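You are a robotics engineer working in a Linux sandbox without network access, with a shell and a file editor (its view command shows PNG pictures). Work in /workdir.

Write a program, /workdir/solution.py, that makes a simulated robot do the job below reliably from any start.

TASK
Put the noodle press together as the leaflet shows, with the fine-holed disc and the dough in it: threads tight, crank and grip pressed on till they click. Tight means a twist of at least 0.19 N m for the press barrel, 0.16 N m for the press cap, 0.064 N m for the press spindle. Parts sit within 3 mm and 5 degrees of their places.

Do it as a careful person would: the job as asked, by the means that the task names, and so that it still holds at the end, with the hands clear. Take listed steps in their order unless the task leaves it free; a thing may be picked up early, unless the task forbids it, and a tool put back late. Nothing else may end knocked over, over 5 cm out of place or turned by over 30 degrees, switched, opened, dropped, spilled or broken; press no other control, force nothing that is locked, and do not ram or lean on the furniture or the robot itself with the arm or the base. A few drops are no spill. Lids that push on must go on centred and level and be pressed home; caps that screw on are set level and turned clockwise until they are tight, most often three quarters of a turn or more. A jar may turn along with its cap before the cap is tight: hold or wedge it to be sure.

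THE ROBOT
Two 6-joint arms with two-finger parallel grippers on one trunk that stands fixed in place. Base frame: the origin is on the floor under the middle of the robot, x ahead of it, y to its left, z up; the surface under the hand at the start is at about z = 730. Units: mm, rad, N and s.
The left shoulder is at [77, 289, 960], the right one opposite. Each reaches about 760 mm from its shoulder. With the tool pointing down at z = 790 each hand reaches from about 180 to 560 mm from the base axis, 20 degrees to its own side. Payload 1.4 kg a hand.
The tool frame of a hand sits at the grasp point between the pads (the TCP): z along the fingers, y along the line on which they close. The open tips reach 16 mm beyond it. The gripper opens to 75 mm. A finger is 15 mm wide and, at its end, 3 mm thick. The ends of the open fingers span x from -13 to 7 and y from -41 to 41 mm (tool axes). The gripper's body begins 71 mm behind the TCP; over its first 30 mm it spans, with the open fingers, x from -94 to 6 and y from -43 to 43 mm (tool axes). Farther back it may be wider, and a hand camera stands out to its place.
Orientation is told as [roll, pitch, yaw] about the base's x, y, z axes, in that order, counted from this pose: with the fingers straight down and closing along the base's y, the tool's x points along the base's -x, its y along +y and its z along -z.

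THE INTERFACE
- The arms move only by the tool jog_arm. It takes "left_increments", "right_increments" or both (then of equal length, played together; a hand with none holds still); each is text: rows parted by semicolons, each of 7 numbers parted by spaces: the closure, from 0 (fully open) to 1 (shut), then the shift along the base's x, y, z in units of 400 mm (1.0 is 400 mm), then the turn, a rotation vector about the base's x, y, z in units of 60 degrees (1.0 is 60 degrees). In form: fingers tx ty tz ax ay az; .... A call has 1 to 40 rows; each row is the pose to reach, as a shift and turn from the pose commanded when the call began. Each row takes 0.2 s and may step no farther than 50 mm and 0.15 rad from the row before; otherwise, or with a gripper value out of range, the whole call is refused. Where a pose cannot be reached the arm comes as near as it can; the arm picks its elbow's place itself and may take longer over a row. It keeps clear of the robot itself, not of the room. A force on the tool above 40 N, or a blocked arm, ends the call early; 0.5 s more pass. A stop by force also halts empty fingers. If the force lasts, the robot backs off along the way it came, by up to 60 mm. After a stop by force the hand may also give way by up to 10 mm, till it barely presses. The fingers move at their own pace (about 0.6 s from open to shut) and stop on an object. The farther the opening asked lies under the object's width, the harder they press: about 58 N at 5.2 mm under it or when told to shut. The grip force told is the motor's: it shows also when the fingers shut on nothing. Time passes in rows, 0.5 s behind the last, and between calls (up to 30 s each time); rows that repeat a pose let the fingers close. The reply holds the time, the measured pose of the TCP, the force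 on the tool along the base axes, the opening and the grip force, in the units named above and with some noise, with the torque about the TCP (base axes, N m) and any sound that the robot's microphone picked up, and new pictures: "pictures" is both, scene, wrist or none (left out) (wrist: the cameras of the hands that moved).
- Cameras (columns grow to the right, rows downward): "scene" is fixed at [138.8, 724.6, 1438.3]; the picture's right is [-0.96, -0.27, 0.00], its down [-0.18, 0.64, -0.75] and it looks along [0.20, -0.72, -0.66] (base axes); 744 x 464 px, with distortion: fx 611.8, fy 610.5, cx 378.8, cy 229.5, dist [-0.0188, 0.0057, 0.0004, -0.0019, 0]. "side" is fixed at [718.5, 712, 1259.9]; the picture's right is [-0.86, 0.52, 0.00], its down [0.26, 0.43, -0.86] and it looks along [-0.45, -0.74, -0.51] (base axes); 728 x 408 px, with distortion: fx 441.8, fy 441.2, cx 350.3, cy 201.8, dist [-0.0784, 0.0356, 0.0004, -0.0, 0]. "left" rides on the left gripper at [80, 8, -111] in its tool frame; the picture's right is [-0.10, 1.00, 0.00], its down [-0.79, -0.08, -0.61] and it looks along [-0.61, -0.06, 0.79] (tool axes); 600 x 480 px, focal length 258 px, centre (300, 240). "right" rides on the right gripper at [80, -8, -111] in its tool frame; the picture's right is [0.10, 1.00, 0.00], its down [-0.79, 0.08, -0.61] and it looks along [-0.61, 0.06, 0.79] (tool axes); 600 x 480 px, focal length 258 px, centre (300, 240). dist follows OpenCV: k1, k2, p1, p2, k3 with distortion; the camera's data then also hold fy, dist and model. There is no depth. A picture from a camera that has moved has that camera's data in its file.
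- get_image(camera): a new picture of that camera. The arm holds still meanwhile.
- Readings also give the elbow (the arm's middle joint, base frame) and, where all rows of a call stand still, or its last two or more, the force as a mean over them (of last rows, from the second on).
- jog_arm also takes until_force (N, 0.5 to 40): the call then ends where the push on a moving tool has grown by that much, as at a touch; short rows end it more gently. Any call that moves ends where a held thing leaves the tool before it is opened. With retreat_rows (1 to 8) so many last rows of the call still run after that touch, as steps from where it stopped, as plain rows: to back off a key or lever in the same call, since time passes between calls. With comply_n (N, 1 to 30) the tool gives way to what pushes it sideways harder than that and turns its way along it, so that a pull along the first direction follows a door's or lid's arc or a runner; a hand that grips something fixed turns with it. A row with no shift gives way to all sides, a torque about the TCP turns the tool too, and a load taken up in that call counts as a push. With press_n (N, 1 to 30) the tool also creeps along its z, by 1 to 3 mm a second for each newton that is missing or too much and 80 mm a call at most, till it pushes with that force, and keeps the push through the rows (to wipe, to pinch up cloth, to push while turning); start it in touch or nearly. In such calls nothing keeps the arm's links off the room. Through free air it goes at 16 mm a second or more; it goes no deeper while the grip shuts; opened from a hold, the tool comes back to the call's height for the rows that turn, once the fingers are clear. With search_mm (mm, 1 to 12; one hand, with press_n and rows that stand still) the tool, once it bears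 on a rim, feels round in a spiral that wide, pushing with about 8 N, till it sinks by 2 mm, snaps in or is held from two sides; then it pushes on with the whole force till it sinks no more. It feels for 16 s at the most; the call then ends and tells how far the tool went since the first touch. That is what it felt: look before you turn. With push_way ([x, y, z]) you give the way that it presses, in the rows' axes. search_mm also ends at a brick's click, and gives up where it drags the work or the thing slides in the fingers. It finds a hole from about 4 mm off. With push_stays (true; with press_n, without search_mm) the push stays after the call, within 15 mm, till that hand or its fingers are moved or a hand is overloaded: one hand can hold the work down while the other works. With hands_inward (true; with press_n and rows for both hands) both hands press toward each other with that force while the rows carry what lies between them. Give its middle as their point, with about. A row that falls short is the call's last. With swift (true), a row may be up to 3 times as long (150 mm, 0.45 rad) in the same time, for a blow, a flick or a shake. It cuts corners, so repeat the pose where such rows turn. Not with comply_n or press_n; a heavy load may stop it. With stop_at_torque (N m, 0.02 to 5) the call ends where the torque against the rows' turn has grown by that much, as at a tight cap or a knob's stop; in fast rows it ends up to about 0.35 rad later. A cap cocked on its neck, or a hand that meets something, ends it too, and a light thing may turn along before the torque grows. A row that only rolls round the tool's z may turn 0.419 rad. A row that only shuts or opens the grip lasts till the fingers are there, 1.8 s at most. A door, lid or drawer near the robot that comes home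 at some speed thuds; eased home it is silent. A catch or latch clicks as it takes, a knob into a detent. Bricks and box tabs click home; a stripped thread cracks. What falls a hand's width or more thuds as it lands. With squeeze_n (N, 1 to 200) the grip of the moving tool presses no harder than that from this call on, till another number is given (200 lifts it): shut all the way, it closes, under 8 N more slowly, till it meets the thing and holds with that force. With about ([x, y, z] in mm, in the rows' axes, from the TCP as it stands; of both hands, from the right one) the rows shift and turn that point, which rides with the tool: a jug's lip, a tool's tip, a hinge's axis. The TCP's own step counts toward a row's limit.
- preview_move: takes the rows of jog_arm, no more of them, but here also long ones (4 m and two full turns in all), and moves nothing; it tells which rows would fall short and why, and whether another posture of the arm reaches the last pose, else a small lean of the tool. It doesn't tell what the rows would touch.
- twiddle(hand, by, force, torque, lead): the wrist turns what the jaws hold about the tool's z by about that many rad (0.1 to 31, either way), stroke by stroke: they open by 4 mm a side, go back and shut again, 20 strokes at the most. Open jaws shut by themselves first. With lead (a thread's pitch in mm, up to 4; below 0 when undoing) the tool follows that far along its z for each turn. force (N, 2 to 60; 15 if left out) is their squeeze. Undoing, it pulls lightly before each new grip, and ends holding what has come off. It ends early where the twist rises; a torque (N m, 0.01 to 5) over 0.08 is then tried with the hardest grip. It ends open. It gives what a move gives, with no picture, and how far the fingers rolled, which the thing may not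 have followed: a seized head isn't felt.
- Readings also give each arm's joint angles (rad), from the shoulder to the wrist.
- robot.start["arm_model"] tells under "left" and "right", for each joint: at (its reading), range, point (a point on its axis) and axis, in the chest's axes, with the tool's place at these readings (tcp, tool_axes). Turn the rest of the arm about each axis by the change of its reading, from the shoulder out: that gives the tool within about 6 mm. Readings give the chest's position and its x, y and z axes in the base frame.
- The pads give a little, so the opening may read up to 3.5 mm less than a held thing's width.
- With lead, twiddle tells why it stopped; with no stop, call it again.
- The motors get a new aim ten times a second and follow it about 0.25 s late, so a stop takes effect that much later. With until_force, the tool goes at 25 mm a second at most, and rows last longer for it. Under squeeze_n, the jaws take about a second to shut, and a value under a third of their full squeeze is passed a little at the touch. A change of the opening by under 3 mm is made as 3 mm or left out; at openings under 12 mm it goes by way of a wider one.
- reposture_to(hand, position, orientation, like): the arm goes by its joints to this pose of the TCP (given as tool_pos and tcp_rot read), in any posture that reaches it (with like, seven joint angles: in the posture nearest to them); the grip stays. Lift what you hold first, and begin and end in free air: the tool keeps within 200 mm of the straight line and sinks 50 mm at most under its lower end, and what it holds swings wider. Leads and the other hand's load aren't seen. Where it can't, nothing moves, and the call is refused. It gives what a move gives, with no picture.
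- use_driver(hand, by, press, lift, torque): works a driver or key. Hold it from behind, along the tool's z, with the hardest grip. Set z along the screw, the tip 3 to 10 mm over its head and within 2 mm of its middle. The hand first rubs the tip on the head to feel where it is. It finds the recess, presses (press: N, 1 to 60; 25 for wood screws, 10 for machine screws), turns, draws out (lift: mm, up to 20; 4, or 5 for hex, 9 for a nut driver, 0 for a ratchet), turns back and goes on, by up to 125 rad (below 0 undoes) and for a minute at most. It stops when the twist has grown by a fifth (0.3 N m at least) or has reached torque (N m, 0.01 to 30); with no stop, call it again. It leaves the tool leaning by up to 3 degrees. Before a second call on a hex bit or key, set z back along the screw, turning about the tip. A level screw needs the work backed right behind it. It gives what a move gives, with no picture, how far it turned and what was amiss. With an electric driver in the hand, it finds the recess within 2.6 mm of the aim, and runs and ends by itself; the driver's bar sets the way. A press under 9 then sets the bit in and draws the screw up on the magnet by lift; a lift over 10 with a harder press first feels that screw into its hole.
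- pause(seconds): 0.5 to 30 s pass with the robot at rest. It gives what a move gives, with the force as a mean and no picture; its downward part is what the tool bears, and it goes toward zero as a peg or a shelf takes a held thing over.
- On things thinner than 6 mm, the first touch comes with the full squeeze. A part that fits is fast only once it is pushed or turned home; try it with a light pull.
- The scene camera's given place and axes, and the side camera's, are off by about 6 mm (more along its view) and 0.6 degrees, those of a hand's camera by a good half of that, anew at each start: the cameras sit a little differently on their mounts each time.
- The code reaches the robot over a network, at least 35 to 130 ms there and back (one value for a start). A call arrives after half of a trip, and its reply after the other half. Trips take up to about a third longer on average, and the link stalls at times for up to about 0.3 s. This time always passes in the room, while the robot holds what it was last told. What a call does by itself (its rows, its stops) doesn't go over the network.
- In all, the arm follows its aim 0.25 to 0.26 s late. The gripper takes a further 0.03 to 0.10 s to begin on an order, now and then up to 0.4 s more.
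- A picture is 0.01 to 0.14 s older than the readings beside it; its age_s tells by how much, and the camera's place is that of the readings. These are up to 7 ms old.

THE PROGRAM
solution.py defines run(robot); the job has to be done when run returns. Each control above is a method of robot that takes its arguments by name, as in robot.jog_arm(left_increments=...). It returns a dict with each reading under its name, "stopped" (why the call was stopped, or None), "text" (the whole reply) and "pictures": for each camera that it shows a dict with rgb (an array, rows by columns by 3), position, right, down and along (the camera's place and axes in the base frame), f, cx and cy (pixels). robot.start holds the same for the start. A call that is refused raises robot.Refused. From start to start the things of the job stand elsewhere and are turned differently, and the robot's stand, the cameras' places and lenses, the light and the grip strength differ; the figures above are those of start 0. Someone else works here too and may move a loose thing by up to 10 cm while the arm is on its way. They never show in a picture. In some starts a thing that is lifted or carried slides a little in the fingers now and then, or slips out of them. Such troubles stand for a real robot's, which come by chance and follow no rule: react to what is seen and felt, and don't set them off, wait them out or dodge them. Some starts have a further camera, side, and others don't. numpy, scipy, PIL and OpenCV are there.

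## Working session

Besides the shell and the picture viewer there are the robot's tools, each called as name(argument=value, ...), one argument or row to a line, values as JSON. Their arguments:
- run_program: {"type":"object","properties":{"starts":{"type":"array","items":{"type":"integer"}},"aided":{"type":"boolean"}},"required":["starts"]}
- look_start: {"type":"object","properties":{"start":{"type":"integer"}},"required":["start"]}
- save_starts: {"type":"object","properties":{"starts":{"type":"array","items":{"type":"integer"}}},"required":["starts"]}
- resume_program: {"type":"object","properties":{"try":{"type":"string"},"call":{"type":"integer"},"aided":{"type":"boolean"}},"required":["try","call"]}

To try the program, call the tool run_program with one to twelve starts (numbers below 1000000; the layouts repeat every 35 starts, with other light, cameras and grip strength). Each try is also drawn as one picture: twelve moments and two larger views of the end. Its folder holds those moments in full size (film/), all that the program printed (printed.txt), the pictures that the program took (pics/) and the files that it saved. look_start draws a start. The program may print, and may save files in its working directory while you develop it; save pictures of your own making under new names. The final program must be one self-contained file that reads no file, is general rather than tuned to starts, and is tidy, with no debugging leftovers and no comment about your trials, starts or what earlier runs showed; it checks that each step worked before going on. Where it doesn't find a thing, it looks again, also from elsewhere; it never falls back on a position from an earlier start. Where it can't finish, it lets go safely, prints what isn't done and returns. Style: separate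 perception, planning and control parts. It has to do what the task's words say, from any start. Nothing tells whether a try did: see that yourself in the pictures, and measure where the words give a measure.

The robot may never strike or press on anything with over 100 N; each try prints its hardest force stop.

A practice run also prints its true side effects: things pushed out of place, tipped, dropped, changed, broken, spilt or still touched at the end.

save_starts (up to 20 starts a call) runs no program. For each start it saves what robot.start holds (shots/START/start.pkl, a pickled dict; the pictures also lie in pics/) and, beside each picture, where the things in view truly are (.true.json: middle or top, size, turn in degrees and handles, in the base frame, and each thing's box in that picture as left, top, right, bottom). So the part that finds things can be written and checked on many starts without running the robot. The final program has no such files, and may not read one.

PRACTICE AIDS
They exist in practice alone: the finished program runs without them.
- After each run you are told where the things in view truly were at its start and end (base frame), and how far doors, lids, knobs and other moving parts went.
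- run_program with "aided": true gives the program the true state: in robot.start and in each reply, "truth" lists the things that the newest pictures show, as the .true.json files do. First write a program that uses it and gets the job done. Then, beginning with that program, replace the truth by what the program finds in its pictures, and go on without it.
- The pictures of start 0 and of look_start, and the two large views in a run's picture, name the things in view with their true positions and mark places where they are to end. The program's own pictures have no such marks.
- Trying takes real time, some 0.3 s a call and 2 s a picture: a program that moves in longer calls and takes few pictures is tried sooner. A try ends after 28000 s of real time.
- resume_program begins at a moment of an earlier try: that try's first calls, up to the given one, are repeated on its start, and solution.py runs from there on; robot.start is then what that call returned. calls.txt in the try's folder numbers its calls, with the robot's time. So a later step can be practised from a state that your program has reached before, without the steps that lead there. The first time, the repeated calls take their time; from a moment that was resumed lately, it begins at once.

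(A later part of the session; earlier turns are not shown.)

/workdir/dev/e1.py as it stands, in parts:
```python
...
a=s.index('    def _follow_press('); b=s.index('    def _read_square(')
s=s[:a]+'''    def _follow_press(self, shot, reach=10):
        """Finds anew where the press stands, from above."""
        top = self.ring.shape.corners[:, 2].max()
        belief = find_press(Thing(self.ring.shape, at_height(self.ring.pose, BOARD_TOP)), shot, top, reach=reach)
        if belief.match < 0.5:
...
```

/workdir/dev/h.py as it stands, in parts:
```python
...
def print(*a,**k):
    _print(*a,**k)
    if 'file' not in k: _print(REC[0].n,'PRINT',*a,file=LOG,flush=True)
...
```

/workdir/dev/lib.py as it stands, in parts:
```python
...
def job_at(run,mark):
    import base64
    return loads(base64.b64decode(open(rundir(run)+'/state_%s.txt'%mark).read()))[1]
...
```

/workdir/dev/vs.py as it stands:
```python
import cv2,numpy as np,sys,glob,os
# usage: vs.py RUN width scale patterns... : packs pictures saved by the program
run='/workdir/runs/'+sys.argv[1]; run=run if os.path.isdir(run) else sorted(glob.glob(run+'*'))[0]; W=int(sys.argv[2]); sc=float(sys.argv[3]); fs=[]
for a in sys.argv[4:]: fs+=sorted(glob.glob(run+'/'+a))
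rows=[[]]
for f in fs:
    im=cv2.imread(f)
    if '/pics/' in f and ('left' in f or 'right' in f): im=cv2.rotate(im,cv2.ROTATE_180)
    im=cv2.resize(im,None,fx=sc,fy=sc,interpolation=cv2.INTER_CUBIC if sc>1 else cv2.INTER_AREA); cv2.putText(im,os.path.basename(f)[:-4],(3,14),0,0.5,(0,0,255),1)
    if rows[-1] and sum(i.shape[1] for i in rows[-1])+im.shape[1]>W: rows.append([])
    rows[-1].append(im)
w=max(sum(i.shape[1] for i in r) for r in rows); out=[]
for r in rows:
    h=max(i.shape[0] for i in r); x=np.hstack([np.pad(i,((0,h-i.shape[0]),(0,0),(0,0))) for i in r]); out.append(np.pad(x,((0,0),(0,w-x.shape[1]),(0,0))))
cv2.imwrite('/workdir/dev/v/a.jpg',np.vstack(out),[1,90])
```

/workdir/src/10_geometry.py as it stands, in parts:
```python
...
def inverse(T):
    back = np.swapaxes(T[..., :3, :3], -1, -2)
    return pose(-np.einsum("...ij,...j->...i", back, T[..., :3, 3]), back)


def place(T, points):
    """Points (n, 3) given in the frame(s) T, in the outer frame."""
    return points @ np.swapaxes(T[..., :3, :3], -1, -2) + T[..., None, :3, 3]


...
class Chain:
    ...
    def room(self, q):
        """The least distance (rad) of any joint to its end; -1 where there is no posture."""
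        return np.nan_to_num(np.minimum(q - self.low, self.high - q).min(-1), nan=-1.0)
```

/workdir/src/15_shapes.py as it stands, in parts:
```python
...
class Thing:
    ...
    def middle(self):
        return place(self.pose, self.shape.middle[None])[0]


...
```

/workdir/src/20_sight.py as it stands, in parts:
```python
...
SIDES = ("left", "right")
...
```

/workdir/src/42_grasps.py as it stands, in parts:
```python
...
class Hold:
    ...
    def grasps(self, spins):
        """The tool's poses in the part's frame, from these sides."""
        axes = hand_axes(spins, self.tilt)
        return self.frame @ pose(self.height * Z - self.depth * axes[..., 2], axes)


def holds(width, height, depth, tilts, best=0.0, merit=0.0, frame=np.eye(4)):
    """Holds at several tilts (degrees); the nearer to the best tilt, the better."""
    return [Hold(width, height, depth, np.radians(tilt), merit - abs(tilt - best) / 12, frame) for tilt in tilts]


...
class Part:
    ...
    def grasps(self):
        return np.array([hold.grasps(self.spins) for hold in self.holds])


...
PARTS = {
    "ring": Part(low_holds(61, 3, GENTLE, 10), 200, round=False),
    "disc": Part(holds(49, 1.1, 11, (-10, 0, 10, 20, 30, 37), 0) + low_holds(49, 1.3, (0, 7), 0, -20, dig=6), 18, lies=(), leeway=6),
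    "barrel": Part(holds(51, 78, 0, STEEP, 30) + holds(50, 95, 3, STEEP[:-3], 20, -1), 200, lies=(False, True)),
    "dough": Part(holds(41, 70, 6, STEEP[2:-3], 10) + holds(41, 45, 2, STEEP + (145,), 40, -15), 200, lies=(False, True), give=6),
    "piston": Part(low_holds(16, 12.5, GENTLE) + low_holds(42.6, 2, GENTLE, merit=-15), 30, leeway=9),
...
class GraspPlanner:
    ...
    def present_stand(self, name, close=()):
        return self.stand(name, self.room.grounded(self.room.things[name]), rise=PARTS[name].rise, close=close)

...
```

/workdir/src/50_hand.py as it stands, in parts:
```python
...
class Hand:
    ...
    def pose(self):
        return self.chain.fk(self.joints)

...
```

```bash
cd /workdir; ls runs/035_start10/film runs/035_start10/pics | head -30; cat dev/cat.sh; cat dev/h.py | head -120
```

```text
runs/035_start10/film:
00_0s.png
01_7s.png
02_17s.png
03_17s.png
04_23s.png
05_30s.png
06_38s.png
07_45s.png
08_51s.png
09_51s.png
10_58s.png
11_58s.png

runs/035_start10/pics:
000_left.json
000_left.png
000_right.json
000_right.png
000_scene.json
000_scene.png
000_side.json
000_side.png
003_right.json
003_right.png
006_right.json
006_right.png
008_right.json
008_right.png
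010_right.json
#!/bin/bash
# cat.sh "RUN glob glob" "RUN glob" ... : stacks pictures of several runs into dev/v/a.jpg
cd /workdir; set -f; k=0; for a in "$@"; do set -- $a; r=$1; shift; python3 dev/vs.py $r ${WD:-1600} ${SC:-1} "$@"; cp dev/v/a.jpg /tmp/c$k.jpg; k=$((k+1)); done
python3 -c "
import cv2,numpy as np
L=[cv2.imread('/tmp/c%d.jpg'%i) for i in range($k)]; w=max(x.shape[1] for x in L)
cv2.imwrite('dev/v/a.jpg',np.vstack([np.pad(x,((0,0),(0,w-x.shape[1]),(0,0))) for x in L]),[1,90])"
# harness for the whole job: logging, fit pictures, marks (pickled Job) ; STATE resumes
import io
NAMES={'ring':'press ring','disc':'fine-holed disc','barrel':'press barrel','dough':'dough roll','piston':'press piston','cap':'press cap','spindle':'press spindle','crank':'press crank','grip':'wooden crank grip'}
rad=np.radians; REC=[None]; FITS=open('fits.pkls','wb'); JOB=[None]; LOG=open('log.txt','w'); T0=time.time()
def log(*a): print(REC[0].n,*a,file=LOG,flush=True)
_print=print
def print(*a,**k):
    _print(*a,**k)
    if 'file' not in k: _print(REC[0].n,'PRINT',*a,file=LOG,flush=True)
def shape_name(sh): return next((k for k,v in SHAPES.items() if v.solids[0].__dict__.get('table',v.solids[0]) is sh.solids[0].__dict__.get('table',sh.solids[0]) or k=='crank' and len(sh.holes)),'x')
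def tr(*ns): return '; '.join('%s %s y%s t%s %s'%((n,)+tuple(REC[0].truth[NAMES[n]][k] for k in('centre','yaw','tilt','foot_top_z'))) for n in ns if NAMES[n] in REC[0].truth).replace('.0','')
def extra(r): return [l[:150] for l in r['text'].split('\n') if not any(l.startswith(k) for k in('t:','left_','right_','chest','left joints','right joints','stops so'))]
def st(H): return '%s pos %s F %s T %s w %s gf %s %s'%(H.side,H.pose[:3,3].round(1),H.force,H.torque,H.opening,H.reply[H.side+'_gripper_force'],extra(H.reply))
_fit=fit_shapes; QUIET=[0]
def fit_shapes(bs,shots,reaches=(7,3,2),screens=(),shakes=None):
    pre=[(b.pose,b.spread,b.pivot,b.step) for b in bs]
    cams=_fit(bs,shots,reaches,screens,shakes)
    if QUIET[0]: return cams
    n=REC[0].n; label='_'.join(shape_name(b.shape) for b in bs)
    cv2.imwrite('v%03d_%s.jpg'%(n,label),np.hstack([overlay(x,bs,c,screens) for x,c in zip(shots,cams)]))
    FITS.write(pickle.dumps(dumps(dict(n=n,label=label,shots=[dict(pack(x),free=np.packbits(x.free),frame=np.packbits(x.frame)) for x in shots],cams=cams,bs=bs,pre=pre,screens=screens,reaches=reaches,shakes=shakes,truth=dict(REC[0].truth)))))
    for b in bs: log('   fit',shape_name(b.shape),b.step[:3].round(1),np.degrees(b.step[3:]).round(1),'m %.2f s %.2f'%(b.match,b.seen))
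    return cams
def hook(cls,name,before=None,after=None):
    f=getattr(cls,name)
    def g(s,*a,**k):
        if before: before(s,*a,**k)
        r=f(s,*a,**k)
        if after: after(s,r,*a,**k)
        return r
    setattr(cls,name,g)
def mark(name):
    j=JOB[0]; j.room.calibration.shots=[]; j.room.calibration.finger_pixels={}
    for h in j.mover.hands.values(): h.reply={k:v for k,v in h.reply.items() if k not in('pictures','truth','arm_model')}
    open('state_%s.txt'%name,'w').write(base64.b64encode(dumps((REC[0].n,j))).decode()); log('MARK',name,'t %.0f wall %.0f'%(max(h.reply['t'] for h in j.mover.hands.values()),time.time()-T0))
def _stock(s,r,shots,names):
    QUIET[0]=0; log('stock missing',r,{n:(t.middle.round().astype(int).tolist(),round(float(t.score),2)) for n,t in s.room.things.items() if hasattr(t,'score')})
def _pre_stock(s,shots,names):
    QUIET[0]=1
    if REC[0].n>60: open('stock%d.pkl'%REC[0].n,'wb').write(dumps(([pack(x) for x in shots],names,s.room.things,s.calibration.board_pose,dict(REC[0].truth))))
hook(Scout,'take_stock',_pre_stock,_stock)
hook(GraspPlanner,'transfers',None,lambda s,T,name,*a:log('plan',name,[(t.side,int(round(np.degrees(t.hold.tilt))),t.hold.width,t.goal[:3,3].round().astype(int).tolist(),round(t.goal[2,2])) for t in T]))
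hook(SitePlanner,'site',None,lambda s,r,*a:log('site',r[0][:2,3].round(),'%.0f'%np.degrees(heading(r[0][:3,0])),r[1]))
hook(SitePlanner,'stroke',None,lambda s,r,h,c,o:None)
hook(Mover,'pick',None,lambda s,h,name,t:log('picked',st(h),tr(name)))
hook(Mover,'set_down',None,lambda s,r,h,g,*a:log('set down',g.pose[:3,3].round()))
hook(Fitter,'_offset',None,lambda s,o,step,h,*a,**k:log('  off',o[:3,3].round(1),np.degrees(turn_vector(o[:3,:3])).round(1),'F',h.force,tr(step.name,*{'disc':['ring'],'barrel':['ring'],'crank':['spindle'],'spindle':['cap'],'grip':['crank']}.get(step.name,['barrel']))))
hook(Fitter,'_enter',lambda s,step,*a:mark(step.name+'_over'),lambda s,r,step,h,*a:log('enter',r,st(h)))
hook(Hand,'swing',None,lambda s,r,c,a,*x,**k:log('  swing %.1f'%a,st(s)))
hook(Hand,'push',None,lambda s,r,a,f,p:log('  push %.0f'%-f[2],st(s)))
hook(Fitter,'_follow_press',None,lambda s,r,*a:log('  press',s.ring.pose[:3,3].round(1),'%.1f'%list(s.places.values())[-1][2,3],tr(list(s.places)[-1],'ring')))
hook(Fitter,'tighten_up',lambda s:mark('tighten'))
hook(Fitter,'_read_square',None,lambda s,r,*a:log('square %.1f'%np.degrees(heading((s.ring.pose@s.places['spindle'])[:3,0])),tr('spindle')))
hook(Fitter,'screw',lambda s,step:mark(step.name+'_on'))
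hook(Fitter,'inspect',None,lambda s,o,step,*a:log('inspect',step.name,None if o is None else (o[:3,3].round(1),np.degrees(turn_vector(o[:3,:3])).round(1),'yaw %.1f'%np.degrees(heading((s.ring.pose@s.places[step.name])[:3,0]))),tr(step.name,'ring')))
hook(Job,'insist',lambda s,step:mark(step.name))
MOST_TROUBLES=5; TROUBLES=[0]
hook(Fitter,'_leave',lambda s,step,*a:mark(step.name+'_in'))
hook(Fitter,'sweep_in',None,lambda s,r:log('swept',tr('disc','ring')))
class Enough(Exception): pass
def _count(s,step):
    TROUBLES[0]+=1
    if TROUBLES[0]>MOST_TROUBLES: raise Enough
hook(Job,'recover',_count)
def run(robot):
    REC[0]=r=Rec(robot)
    try:
        if robot.start['t']>1:
            r.n,JOB[0]=min((loads(base64.b64decode(x)) for x in STATES),key=lambda x:abs(max(h.reply['t'] for h in x[1].mover.hands.values())-robot.start['t'])); JOB[0].refusal=robot.Refused
            try: (globals().get('script') or Job.carry_on)(JOB[0])
            except Trouble as e: print('Gave up',e)
        else: JOB[0]=Job(r); JOB[0].run()
    except Enough: log('ENOUGH')
    except Exception:
        import traceback; log(traceback.format_exc()); _print('CRASH',traceback.format_exc().splitlines()[-1])
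    finally: r.save(); FITS.close(); log('END wall %.0f'%(time.time()-T0))
```

View /workdir/runs/035_start10/film.png

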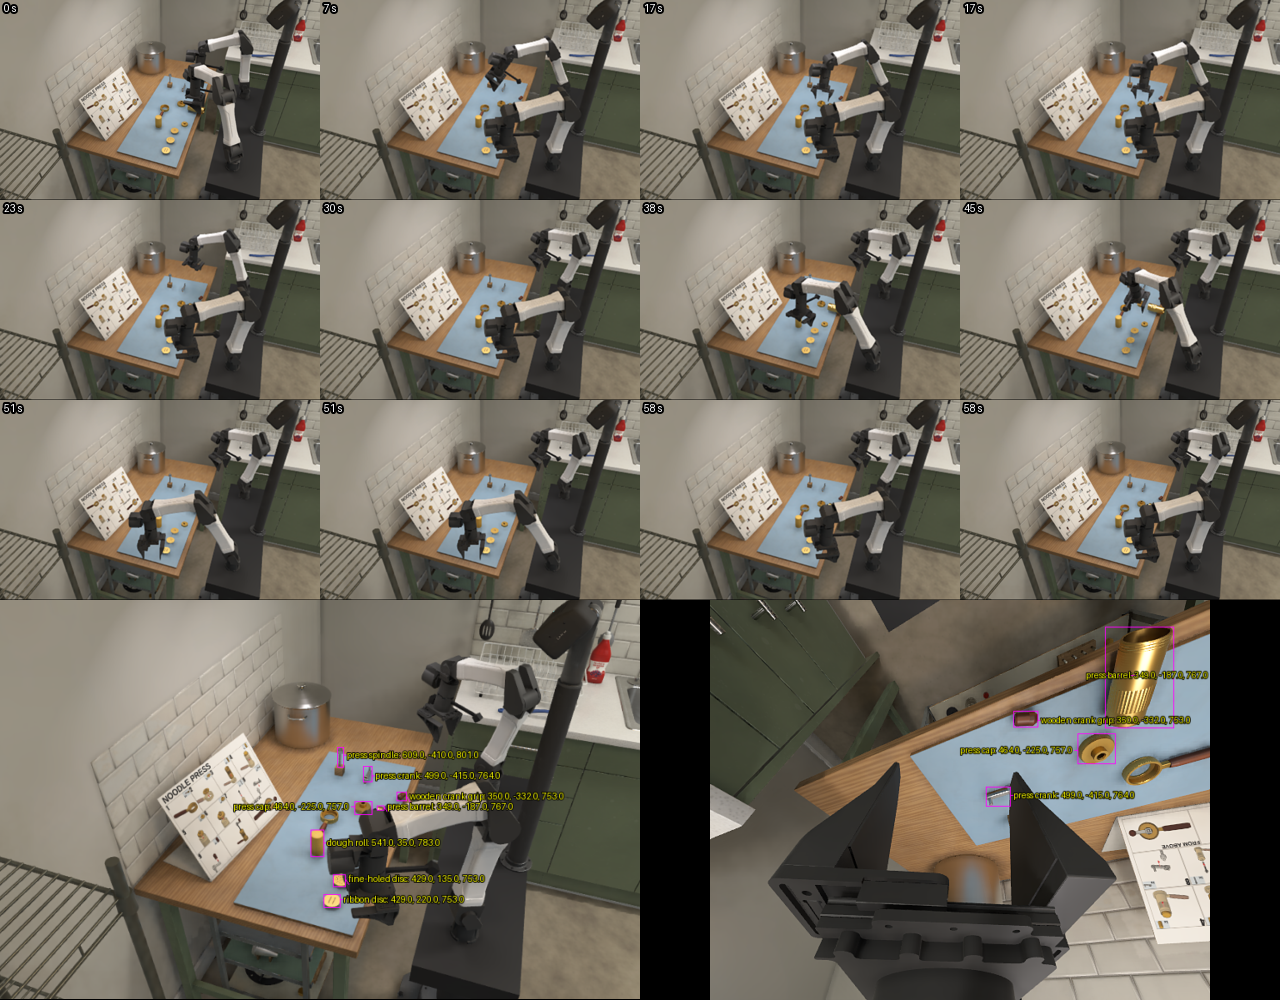

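```bash
cd /workdir; for r in 035_start2 035_start3 035_start9 035_start32 035_start4; do echo == $r; grep -E "stock|PRINT|plan|site" runs/$r/log.txt | cut -c1-330 | head -12; done; ls runs/035_start2 | head -0; ls dev
```

```text
== 035_start2
43 stock missing [] {'spare disc 0': ([381, 225, 746], 1.65), 'spare disc 1': ([382, 54, 748], 1.65), 'disc': ([381, 139, 748], 1.64), 'cap': ([340, -103, 757], 1.69), 'grip': ([472, -498, 753], 1.68), 'barrel': ([456, -327, 765], 1.65), 'piston': ([614, -30, 754], 1.62), 'spindle': ([567, -405, 801], 1.6), 'dough': ([687, 140, 
43 site [ 348. -254.] 62 []
43 plan disc [('right', 20, 49, [514, -136, 769], 1)]
72 plan ring [('right', 10, 61, [348, -254, 742], 1)]
84 plan barrel [('right', -35, 50, [348, -254, 757], 1)]
86 plan barrel [('right', -35, 50, [348, -254, 757], 1)]
466 plan dough []
466 plan dough []
466 PRINT Trouble with the dough: no hand can bring the dough to its place.
511 stock missing [] {'spare disc 0': ([381, 225, 746], 1.65), 'spare disc 1': ([382, 54, 748], 1.65), 'cap': ([342, -104, 759], 1.69), 'grip': ([471, -498, 753], 1.68), 'piston': ([613, -30, 752], 1.62), 'spindle': ([565, -406, 800], 1.6), 'dough': ([687, 141, 764], 1.43), 'crank': ([456, -409, 760], 1.32)}
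511 plan dough []
511 plan dough []
== 035_start3
43 stock missing [] {'spare disc 1': ([325, 151, 747], 1.65), 'spare disc 2': ([325, 324, 747], 1.64), 'disc': ([325, 236, 747], 1.68), 'grip': ([328, -108, 753], 1.66), 'dough': ([388, 279, 780], 1.65), 'cap': ([519, -172, 755], 1.62), 'spindle': ([510, -311, 799], 1.57), 'barrel': ([594, 26, 765], 1.38), 'piston': ([226, 83, 7
43 site [ 336. -202.] 62 []
43 plan disc [('left', 20, 49, [457, -39, 769], 1)]
77 plan ring [('right', 10, 61, [336, -202, 742], 1)]
89 plan barrel []
89 plan barrel []
89 PRINT Trouble with the barrel: no hand can bring the barrel to its place.
134 stock missing [] {'spare disc 1': ([325, 151, 747], 1.65), 'spare disc 2': ([325, 324, 747], 1.64), 'grip': ([329, -106, 752], 1.66), 'dough': ([388, 280, 780], 1.65), 'cap': ([518, -171, 755], 1.62), 'spindle': ([509, -310, 798], 1.57), 'barrel': ([590, 30, 766], 1.38), 'piston': ([226, 83, 750], 1.57), 'crank': ([398, -314
134 site [ 334. -203.] 63 []
134 plan barrel []
134 plan barrel []
134 PRINT Trouble with the barrel: no hand can bring the barrel to its place.
== 035_start9
43 stock missing [] {'spare disc 0': ([320, 53, 750], 1.66), 'spare disc 1': ([320, 223, 746], 1.64), 'disc': ([319, 139, 748], 1.64), 'dough': ([468, 157, 780], 1.7), 'cap': ([252, -288, 757], 1.64), 'grip': ([540, -143, 754], 1.56), 'spindle': ([500, -408, 800], 1.55), 'piston': ([253, 58, 756], 1.5), 'crank': ([389, -410, 760
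43 site [ 327. -195.] 74 []
43 plan ring [('right', 10, 61, [327, -195, 742], 1)]
55 plan disc [('right', -10, 49, [327, -195, 769], 1)]
80 plan barrel []
80 plan barrel []
80 PRINT Trouble with the barrel: no hand can bring the barrel to its place.
125 stock missing [] {'spare disc 0': ([320, 53, 750], 1.66), 'spare disc 1': ([320, 223, 746], 1.64), 'dough': ([468, 158, 781], 1.7), 'cap': ([252, -287, 757], 1.64), 'grip': ([539, -142, 754], 1.56), 'spindle': ([499, -408, 799], 1.55), 'crank': ([388, -410, 760], 1.37), 'barrel': ([581, -222, 764], 1.19), 'piston': ([255, 60
125 site [ 327. -198.] 75 []
125 plan barrel [('right', 130, 51, [442, -250, 767], 0), ('right', 70, 51, [478, 50, 742], 1), ('left', 35, 51, [327, -198, 757], 1)]
137 plan barrel [('right', 70, 51, [443, 15, 742], 1), ('left', 35, 51, [327, -198, 757], 1)]
150 plan barrel [('left', 35, 51, [327, -198, 757], 1)]
== 035_start32
43 stock missing [] {'spare disc 0': ([280, 103, 749], 1.62), 'spare disc 1': ([278, 273, 747], 1.61), 'disc': ([279, 187, 747], 1.61), 'grip': ([253, -338, 752], 1.69), 'cap': ([324, -33, 758], 1.65), 'spindle': ([468, -357, 799], 1.64), 'dough': ([580, -121, 769], 1.45), 'barrel': ([207, -72, 767], 1.39), 'crank': ([357, -361,
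43 site [ 322. -191.] 62 []
43 plan disc [('right', 20, 49, [413, -87, 769], 1)]
85 plan ring [('right', 10, 61, [322, -191, 742], 1)]
98 plan barrel []
98 plan barrel []
98 PRINT Trouble with the barrel: no hand can bring the barrel to its place.
143 stock missing [] {'spare disc 0': ([280, 103, 749], 1.62), 'spare disc 1': ([278, 273, 747], 1.61), 'grip': ([253, -338, 752], 1.69), 'cap': ([325, -32, 759], 1.65), 'spindle': ([468, -356, 798], 1.64), 'crank': ([356, -361, 758], 1.34), 'piston': ([569, 49, 748], 1.41), 'dough': ([579, -121, 769], 1.44), 'barrel': ([232, -7
143 site [ 319. -196.] 63 []
143 plan barrel [('left', -45, 51, [367, 205, 742], 1), ('left', 35, 51, [319, -196, 757], 1)]
156 plan barrel [('left', 35, 51, [319, -196, 757], 1)]
276 plan dough [('right', 35, 41, [320, -194, 851], 1)]
== 035_start4
43 stock missing [] {'spare disc 1': ([332, 93, 750], 1.67), 'spare disc 2': ([337, 263, 746], 1.62), 'disc': ([335, 177, 747], 1.67), 'grip': ([342, -456, 752], 1.69), 'dough': ([428, 220, 780], 1.65), 'cap': ([273, -22, 758], 1.64), 'spindle': ([501, -374, 800], 1.56), 'barrel': ([259, -182, 766], 1.52), 'piston': ([599, 155, 
43 site [ 348. -186.] 74 []
43 plan disc [('right', 30, 49, [458, -101, 769], 1)]
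70 plan ring [('right', 10, 61, [348, -186, 742], 1)]
82 plan barrel [('right', 70, 51, [456, 86, 742], 1), ('left', 35, 51, [348, -186, 757], 1)]
84 plan barrel []
84 plan barrel [('left', -35, 50, [348, -186, 757], 1)]
94 PRINT Trouble with the barrel: the left hand was stopped (out of reach).
144 stock missing [] {'spare disc 1': ([332, 93, 750], 1.67), 'spare disc 2': ([337, 263, 746], 1.62), 'grip': ([342, -455, 753], 1.69), 'dough': ([428, 220, 780], 1.65), 'cap': ([275, -19, 760], 1.64), 'spindle': ([500, -374, 800], 1.56), 'piston': ([598, 155, 755], 1.49), 'crank': ([390, -373, 760], 1.28), 'barrel': ([279, -19
144 site [ 350. -187.] 74 ['barrel']
144 plan barrel []
144 plan barrel [('left', -35, 50, [497, 295, 742], 1)]
an1.py
an2.py
an3.py
an4.pkl
an4.py
an5.py
an6.pkl
an6.py
an7.py
build.py
cat.sh
collect1.py
collect2.py
cov.py
d1.py
d10.py
d11.py
d12.py
d2.py
d3.py
d4.py
d5.py
d6.py
d7.py
d8.py
d9.py
debug.py
e1.py
e2.py
ed.py
exp.py
fing.py
found
fr.py
go.sh
h.py
im.py
jr.py
jumps.py
kin.py
kp.py
lay.py
lg.sh
lib.py
m1.py
m2.py
m3.py
m4.py
mem.py
mkstate.py
mont.py
p1.py
probe.py
q.py
r1.py
r2.py
r3.py
r4.py
r5.py
r6.py
r7.py
s006.pkl
sm.sh
sol_033.py
t1.py
t2.py
t3.py
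t4.py
t5.py
t6.py
t7.py
th.py
v
vs.py
w.py
x1.py
x10.py
x2.py
x3.py
x4.py
x5.py
x6.py
x7.py
x8.py
x9.py
xl.py
```

```bash
cd /workdir; cat src/15_shapes.py; cat src/44_views.py
```

```text
# =============================================================================
# Shapes of the parts and of the hand
# =============================================================================

class Lathe:
    """A body of revolution about z, from its section: (radius, z) corners, anticlockwise."""

    GRID, RIM = 0.25, 12.0
    steel = False

    def __init__(self, section, at=np.eye(4)):
        self.section, self.at = np.array(section, float), at
        a, b = self.section, np.roll(self.section, -1, 0)
        self.origin = np.array([0.0, a[:, 1].min() - self.RIM])
        self.span = a.max(0) + self.RIM - self.origin
        r, z = np.meshgrid(*[np.arange(0, s + self.GRID, self.GRID) for s in self.span], indexing="ij")
        cells = np.stack([np.maximum(r, 1e-3), z], -1) + self.origin
        nearest, inside = np.full(r.shape, np.inf), np.zeros(r.shape, bool)
        for p, q in zip(a, b):
            if p[0] == 0 and q[0] == 0:
                continue
            share = np.clip((cells - p) @ (q - p) / ((q - p) @ (q - p)), 0, 1)
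            nearest = np.minimum(nearest, np.linalg.norm(cells - p - share[..., None] * (q - p), axis=-1))
            if p[1] != q[1]:
                crossing = p[0] + (cells[..., 1] - p[1]) * (q[0] - p[0]) / (q[1] - p[1])
                inside ^= ((p[1] > cells[..., 1]) != (q[1] > cells[..., 1])) & (cells[..., 0] < crossing)
        self.table = np.where(inside, -nearest, nearest).astype(np.float32)

    def distance(self, points):
        cell = np.stack([np.hypot(points[..., 0], points[..., 1]), points[..., 2]], -1) - self.origin
        near = np.clip(cell, 0, self.span)
        i, j = np.moveaxis(np.rint(near / self.GRID - 1e-3).astype(int), -1, 0)
        return self.table[i, j] + np.linalg.norm(cell - near, axis=-1)

    def edges(self, eye, step):
        """Points and tangents on the creases and on the outline seen from eye."""
        points, tangents = [], []
        for before, corner, after in zip(np.roll(self.section, 1, 0), self.section, np.roll(self.section, -1, 0)):
            if corner[0] > 0:
                angles = np.linspace(0, 2 * np.pi, max(12, int(2 * np.pi * corner[0] / step)), endpoint=False)
                points.append(corner[0] * level(angles) + corner[1] * Z)
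                tangents.append(level(angles + np.pi / 2))
            dr, dz = after - corner
            if dz <= 0:
                continue
            cosine = (corner[0] + dr / dz * (eye[2] - corner[1])) / (np.hypot(eye[0], eye[1]) + 1e-9)
            if abs(cosine) < 1:
                count = max(1, int(np.hypot(dr, dz) / step))
                shares = ((np.arange(count) + 0.5) / count)[:, None]
                for sign in (-1, 1):
                    out = level(heading(eye) + sign * np.arccos(cosine))
                    points.append((corner[0] + shares * dr) * out + (corner[1] + shares * dz) * Z)
                    tangents.append(np.tile(unit(dr * out + dz * Z), (count, 1)))
        return np.vstack(points), np.vstack(tangents)

    def corners(self):
        """Rings of points round the corners of the section, and between those that lie far apart."""
        ring = level(np.linspace(0, 2 * np.pi, 12, endpoint=False))
        section = np.vstack([np.linspace(a, b, 1 + int(abs(b[1] - a[1]) / 25), endpoint=False)
                             for a, b in zip(self.section, np.roll(self.section, -1, 0))])
        return np.vstack([r * ring + z * Z for r, z in section if r > 0])


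class Block:
    """A box between two corners."""

    steel = False

    def __init__(self, low, high, at=np.eye(4)):
        self.low, self.high, self.at = np.array(low, float), np.array(high, float), at

    def distance(self, points):
        over = np.maximum(self.low - points, points - self.high)
        return np.linalg.norm(np.maximum(over, 0), axis=-1) + np.minimum(over.max(-1), 0)

    def corners(self):
        return np.array([np.where(pick, self.high, self.low) for pick in np.ndindex(2, 2, 2)])

    def edges(self, eye, step):
        points, tangents = [], []
        for axis, way in enumerate(np.eye(3)):
            length = self.high[axis] - self.low[axis]
            count = max(2, int(length / step))
            for corner in self.corners():
                if corner[axis] == self.low[axis]:
                    points.append(corner + np.outer((np.arange(count) + 0.5) / count * length, way))
                    tangents.append(np.tile(way, (count, 1)))
        return np.vstack(points), np.vstack(tangents)


class Shape:
    """A thing's form: the union of some solids, less some holes."""

    def __init__(self, *solids, holes=(), steel=False):
        self.solids, self.holes = solids, holes
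        for solid in solids + tuple(holes):
            solid.steel |= steel
        self.corners = np.vstack([place(solid.at, solid.corners()) for solid in solids])
        self.middle = (self.corners.min(0) + self.corners.max(0)) / 2
        self.radius = np.linalg.norm(self.corners - self.middle, axis=1).max()

    def moved(self, motion):
        """This shape's solids after a motion."""
        solids = [copy(solid) for solid in self.solids]
        for solid in solids:
            solid.at = motion @ solid.at
        return Shape(*solids)

    def joined(self, other, where):
        """This shape together with another one, whose pose is given in this one's frame."""
        return Shape(*self.solids, *other.moved(where).solids, holes=self.holes)

    def squashed(self, way, share):
        """This shape, pressed to a share of its width along a direction."""
        return self.moved(pose(rotation=np.eye(3) + (share - 1) * np.outer(way, way)))

    def distance(self, points):
        """Signed distance of points in the shape's own frame."""
        def to(solid):
            return solid.distance((points - solid.at[:3, 3]) @ np.linalg.inv(solid.at[:3, :3]).T)

        out = np.min([to(solid) for solid in self.solids], 0)
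        for hole in self.holes:
            out = np.maximum(out, -to(hole))
        return out

    @cached_property
    def probes(self):
        """Points spread through the shape, and points in a shell round it."""
        stride = max(2.5, self.radius / 12)
        cells = np.stack(np.meshgrid(*[np.arange(a - 12, b + 12, stride) for a, b in zip(self.corners.min(0), self.corners.max(0))]), -1).reshape(-1, 3)
        cells += np.random.default_rng(0).uniform(0, stride, cells.shape)
        distance, planes = self.distance(cells), ConvexHull(self.corners).equations
        inner, shell = cells[distance < 0], cells[(distance > 3) & (distance < 9) & ((cells @ planes[:, :3].T + planes[:, 3]).max(1) > 3)]
        return inner[::len(inner) // 200 + 1], shell[::len(shell) // 200 + 1]

    def blocks(self, starts, ways, lengths):
        """Which of the rays pass through the shape within their lengths."""
        hit = np.zeros(len(starts), bool)
        middle = np.sum((self.middle - starts) * ways, 1)
        along = np.maximum(0, middle - self.radius)
        last = np.minimum(lengths, middle + self.radius)
        live = np.flatnonzero(along < last)
        while len(live):
            room = self.distance(starts[live] + along[live, None] * ways[live])
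            hit[live[room < -0.2]] = True
            along[live] += np.maximum(room, 0.8)
            live = live[(room >= -0.2) & (along[live] < last[live])]
        return hit

    def edges(self, eye, step):
        """Edges in sight from eye: points, their normals across the view, whether on the outline, and whether of steel.

        On the outline the normal points away from the shape.
        """
        points, tangents, steel = [], [], []
        for solid in self.solids + tuple(self.holes):
            p, t = solid.edges(place(np.linalg.inv(solid.at), eye[None])[0], step)
            points.append(place(solid.at, p))
            tangents.append(t @ solid.at[:3, :3].T)
            steel += [solid.steel] * len(p)
        points, tangents = np.vstack(points), np.vstack(tangents)
        ways = unit(eye - points)
        seen = np.abs(self.distance(points)) < 0.4
        seen &= ~self.blocks(points + 0.5 * ways, ways, np.inf)
        points, ways = points[seen], ways[seen]
        normals = unit(np.cross(tangents[seen], ways))
        eyes = np.tile(eye, (len(points), 1))
        covered = [self.blocks(eyes, unit(points + sign * 0.7 * normals - eye), np.inf) for sign in (1, -1)]
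        normals[covered[0] & ~covered[1]] *= -1
        return points, normals, covered[0] != covered[1], np.array(steel)[seen]


@dataclass
class Thing:
    shape: Shape
    pose: np.ndarray
    support = None
    tilted = False

    @property
    def middle(self):
        return place(self.pose, self.shape.middle[None])[0]


BOARD_TOP, TABLE_TOP = 742.0, 730.0
BOARD_HALF = np.array([180.0, 430.0])
ALONG_X = pose(rotation=turn(np.pi / 2 * Y))

# Each part's frame has its origin in the middle of its underside and z up, as the leaflet draws it.
SHAPES = {
    "ring": Shape(Lathe([(19, 0), (29.3, 0), (30.5, 1.3), (30.5, 19), (26.8, 19), (25.3, 16.5), (25.3, 5.5), (19, 5.5)]),
                  Block([29, -5.5, 5], [46, 5.5, 14]),
                  Lathe([(0, 46), (7.5, 46), (9.5, 60), (9.5, 121), (7, 131), (0, 131)], pose([0, 0, 9.5]) @ ALONG_X)),
    "disc": Shape(Lathe([(0, 0), (24.5, 0), (24.5, 2.3), (0, 2.3)])),
    "barrel": Shape(Lathe([(22, 0), (25, 0), (25, 110), (23.7, 110), (22, 107)])),
    "dough": Shape(Lathe([(0, 0), (18.3, 0), (20.5, 2.5), (20.5, 79.5), (18.3, 82), (0, 82)])),
    "piston": Shape(Lathe([(0, 0), (20, 0), (21.3, 1.5), (21.3, 11.5), (8, 11.5), (8, 24), (0, 24)])),
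    "cap": Shape(Lathe([(25.5, 0), (28.6, 0), (28.6, 12), (27, 15), (11.8, 15), (11.8, 30), (7.2, 30), (5.6, 27), (5.6, 11), (25.5, 11)])),
    "spindle": Shape(Lathe([(0, 0), (5, 0), (5, 97), (10.6, 97), (10.6, 109), (0, 109)]),
                     Block([-4.5, -4.5, 109], [4.5, 4.5, 117]), Block([-3.4, -3.4, 118.6], [3.4, 3.4, 119]), steel=True),
    "post": Shape(Lathe([(0, 0), (12.5, 0), (12.5, 10), (0, 10)])),
    "bar": Shape(Block([-13, -3.5, 0], [55, 3.5, 8])),
    "block": Shape(Block([-16, -16, 0], [16, 16, 35])),
    "crank": Shape(Block([-9.5, -9.5, 0], [9.5, 9.5, 10.5]), Block([9, -5.8, 0], [59.5, 5.8, 6]),
                   Lathe([(0, 6), (4, 6), (4, 25), (2.7, 28), (0, 28)], pose([53, 0, 0])),
                   holes=[Block([-4.9, -4.9, -0.01], [4.9, 4.9, 10.51])], steel=True),
    "grip": Shape(Lathe([(4.5, 0), (8, 0), (10.3, 3), (10.3, 21.5), (11.2, 29), (6.8, 35), (0, 35), (0, 23), (4.5, 23)])),
}
SHAPES["press"] = SHAPES["ring"].joined(SHAPES["barrel"], pose(7.3 * Z))
# =============================================================================
# Planning: where to look from
# =============================================================================

# Tool positions, and yaw (from the line to the arm's base) and pitch in degrees, that show the whole
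# workplace from several sides. They are told for the right hand; the left one mirrors them.
SURVEY = ((230, -210, 970, -30, 10), (470, -110, 970, -30, 25), (450, -170, 940, -90, 10), (400, -330, 920, -70, 25),
          (420, -50, 940, 60, 20), (430, -250, 980, 80, 15), (430, -430, 935, 80, 25), (425, -440, 935, 95, -10),
          (380, -460, 930, 95, 25), (240, -430, 950, 80, -10))
CLEAR_RAY = unit([-0.29, 0.0, 1.0])
WATCH_DIP = 0.45


def survey_poses(chain, side):
    views = np.array(SURVEY, float)
    positions = views[:, :3] * MIRROR[side]
    yaws = heading(positions - chain.base) + MIRROR[side][1] * np.radians(views[:, 3])
    return pose(positions, hand_axes(yaws, np.radians(views[:, 4])))


def swing_way(tool):
    """The way in which a held part may swing, and in which its own hand's camera judges it worst."""
    return tool[:3, 0] - 0.7 * tool[:3, 2]


def viewpoints(room, point, size, others, dip, across=None):
    """Scores, sides and tool poses, the best first, from which an open hand sees what lies within size of a point.

    others gives, for each side that may look, the posture of the other arm. The view should go down by the
    angle dip and, seen from above, run square to the direction across.
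    """
    yaws, pitches, ranges = (a.ravel() for a in np.meshgrid(
        np.radians(np.arange(0, 360, 12)), np.radians(np.arange(-60, 81, 10)), max(180, 2.9 * size) + np.array([0, 30, 60, 90, 130, 180])))
    axes = hand_axes(yaws, pitches)
    rays = axes @ CLEAR_RAY
    merit = -ranges / 25 + 4 * np.minimum(pitches + 0.35, 0) - 7 * np.abs(np.arcsin(-rays[:, 2]) - dip)
    if across is not None:
        merit += 12 * np.abs(np.sin(heading(rays) - heading(across)))
    options = []
    for side, other in others.items():
        tools = pose(point - ranges[:, None] * rays - axes @ room.calibration.mount(side)[:3, 3], axes)
        q = room.chains[side].ik(tools)
        good = (room.clearance(side, Posture(q), others=other) >= room.WIDE) & room.overlooks(side, tools, point)
        centres, radii = (a[2 * len(FINGER_SPHERES):] for a in room.spheres(other_side(side), other)[:2])
        nearest = point - np.clip(rays @ (point - centres).T, 0, ranges[:, None])[..., None] * rays[:, None]
        hidden = ramp((np.linalg.norm(nearest - centres, axis=-1) - radii).min(1), 25, 0)
        hidden[good] += 2 * room.hidden((point - ranges[:, None] * rays)[good], point + 25 * np.array([X, -X, Y, -Y, -0.6 * Z]))
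        score = (merit + 10 * np.minimum(room.chains[side].room(q), 0.3) - 0.5 * np.abs(q[:, 5]) - strain(q) - 20 * hidden
                 + 3 * room.overlooks(side, tools, at_height(pose(point), BOARD_TOP)[:3, 3]))
        options += [(score[k], side, tools[k]) for k in np.flatnonzero(good)]
    chosen = []
    for score, side, tool in sorted(options, key=lambda option: -option[0]):
        if len(chosen) < 6 and all(side != other or gap(tool, near)[0] > 70 for _, other, near in chosen):
            chosen.append((score, side, tool))
    return chosen
```

```bash
cd /workdir; cat > dev/t1.py <<'E'
import sys; sys.path.insert(0,'/workdir/dev')
from lib import *
for run,mark in [('035_start2','dough'),('035_start3','barrel'),('035_start9','barrel'),('035_start32','barrel'),('035_start4','barrel')]:
    job=job_at(run,mark); room=job.room
    t=room.things[mark]; print(run,mark,t.middle,t.pose[:3,2],'board',room.calibration.board, 'back',place(inverse(room.calibration.board_pose),t.middle[None])[0])
    print('  ring',room.things['ring'].pose[:3,3])
    for close in [(),tuple(room.things)]:
        s=job.grasps.present_stand(mark,close)
        for side in SIDES:
            sc=s.scores[side]; print('  ',side,len(close),[(int(round(np.degrees(PARTS[mark].holds[h].tilt))),int(PARTS[mark].holds[h].height),int(sc[h].max())) for h in range(len(sc)) if np.isfinite(sc[h].max())])
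E
OMP_NUM_THREADS=1 python3 dev/t1.py; python3 - <<'E'
import cv2,numpy as np,glob
ims=[]
for r in ['035_start2','035_start3','035_start9','035_start32']:
    im=cv2.imread('/workdir/runs/%s/pics/000_scene.png'%r); ims.append(cv2.resize(im,(744,464)))
cv2.imwrite('/workdir/dev/v/a.jpg',np.vstack([np.hstack(ims[:2]),np.hstack(ims[2:])]))
E
```

```text
035_start2 dough [687.18 139.5  764.69] [0.85 0.02 0.52] board [ 474.58 -115.86    0.01] back [214.16 254.05  22.69]
  ring [ 346.94 -260.44  742.  ]
   left 0 []
   right 0 []
   left 10 []
   right 10 []
035_start3 barrel [594.17  25.77 765.11] [ 0.71  0.71 -0.  ] board [416.88 -19.95   0.  ] back [177.51  44.91  23.11]
  ring [456.1  -39.29 744.41]
   left 0 []
   right 0 []
   left 11 []
   right 11 []
035_start9 barrel [ 583.96 -219.14  765.75] [ 0.56 -0.83  0.01] board [ 409.51 -118.07   -0.  ] back [ 174.77 -100.52   23.75]
  ring [ 326.73 -196.15  743.92]
   left 0 []
   right 0 []
   left 11 []
   right 11 []
035_start32 barrel [207.05 -72.49 766.86] [-0.07  1.   -0.  ] board [372.78 -68.13   0.01] back [-165.78   -2.24   24.86]
  ring [412.33 -85.12 741.15]
   left 0 []
   right 0 []
   left 11 []
   right 11 []
035_start4 barrel [ 259.28 -182.26  765.79] [ 0.27  0.96 -0.  ] board [418.33 -80.96  -0.03] back [-156.14 -105.73   23.79]
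  ring [456.5  -99.73 743.13]
   left 0 [(-85, 78, -21), (-70, 78, 7), (-55, 78, 8), (-45, 78, 8), (-85, 95, 1), (-70, 95, 7), (-55, 95, 8), (-45, 95, 9)]
   right 0 [(70, 78, 12), (85, 78, 11), (100, 78, 9), (115, 78, 8), (130, 78, 5), (70, 95, 10), (85, 95, 9)]
   left 11 [(-85, 78, -21), (-70, 78, 7), (-55, 78, 8), (-45, 78, 8), (-85, 95, 1), (-70, 95, 7), (-55, 95, 8), (-45, 95, 9), (-35, 95, 7)]
   right 11 [(55, 78, 11), (70, 78, 12), (85, 78, 11), (100, 78, 9), (115, 78, 8), (130, 78, 5), (70, 95, 10), (85, 95, 9)]
```

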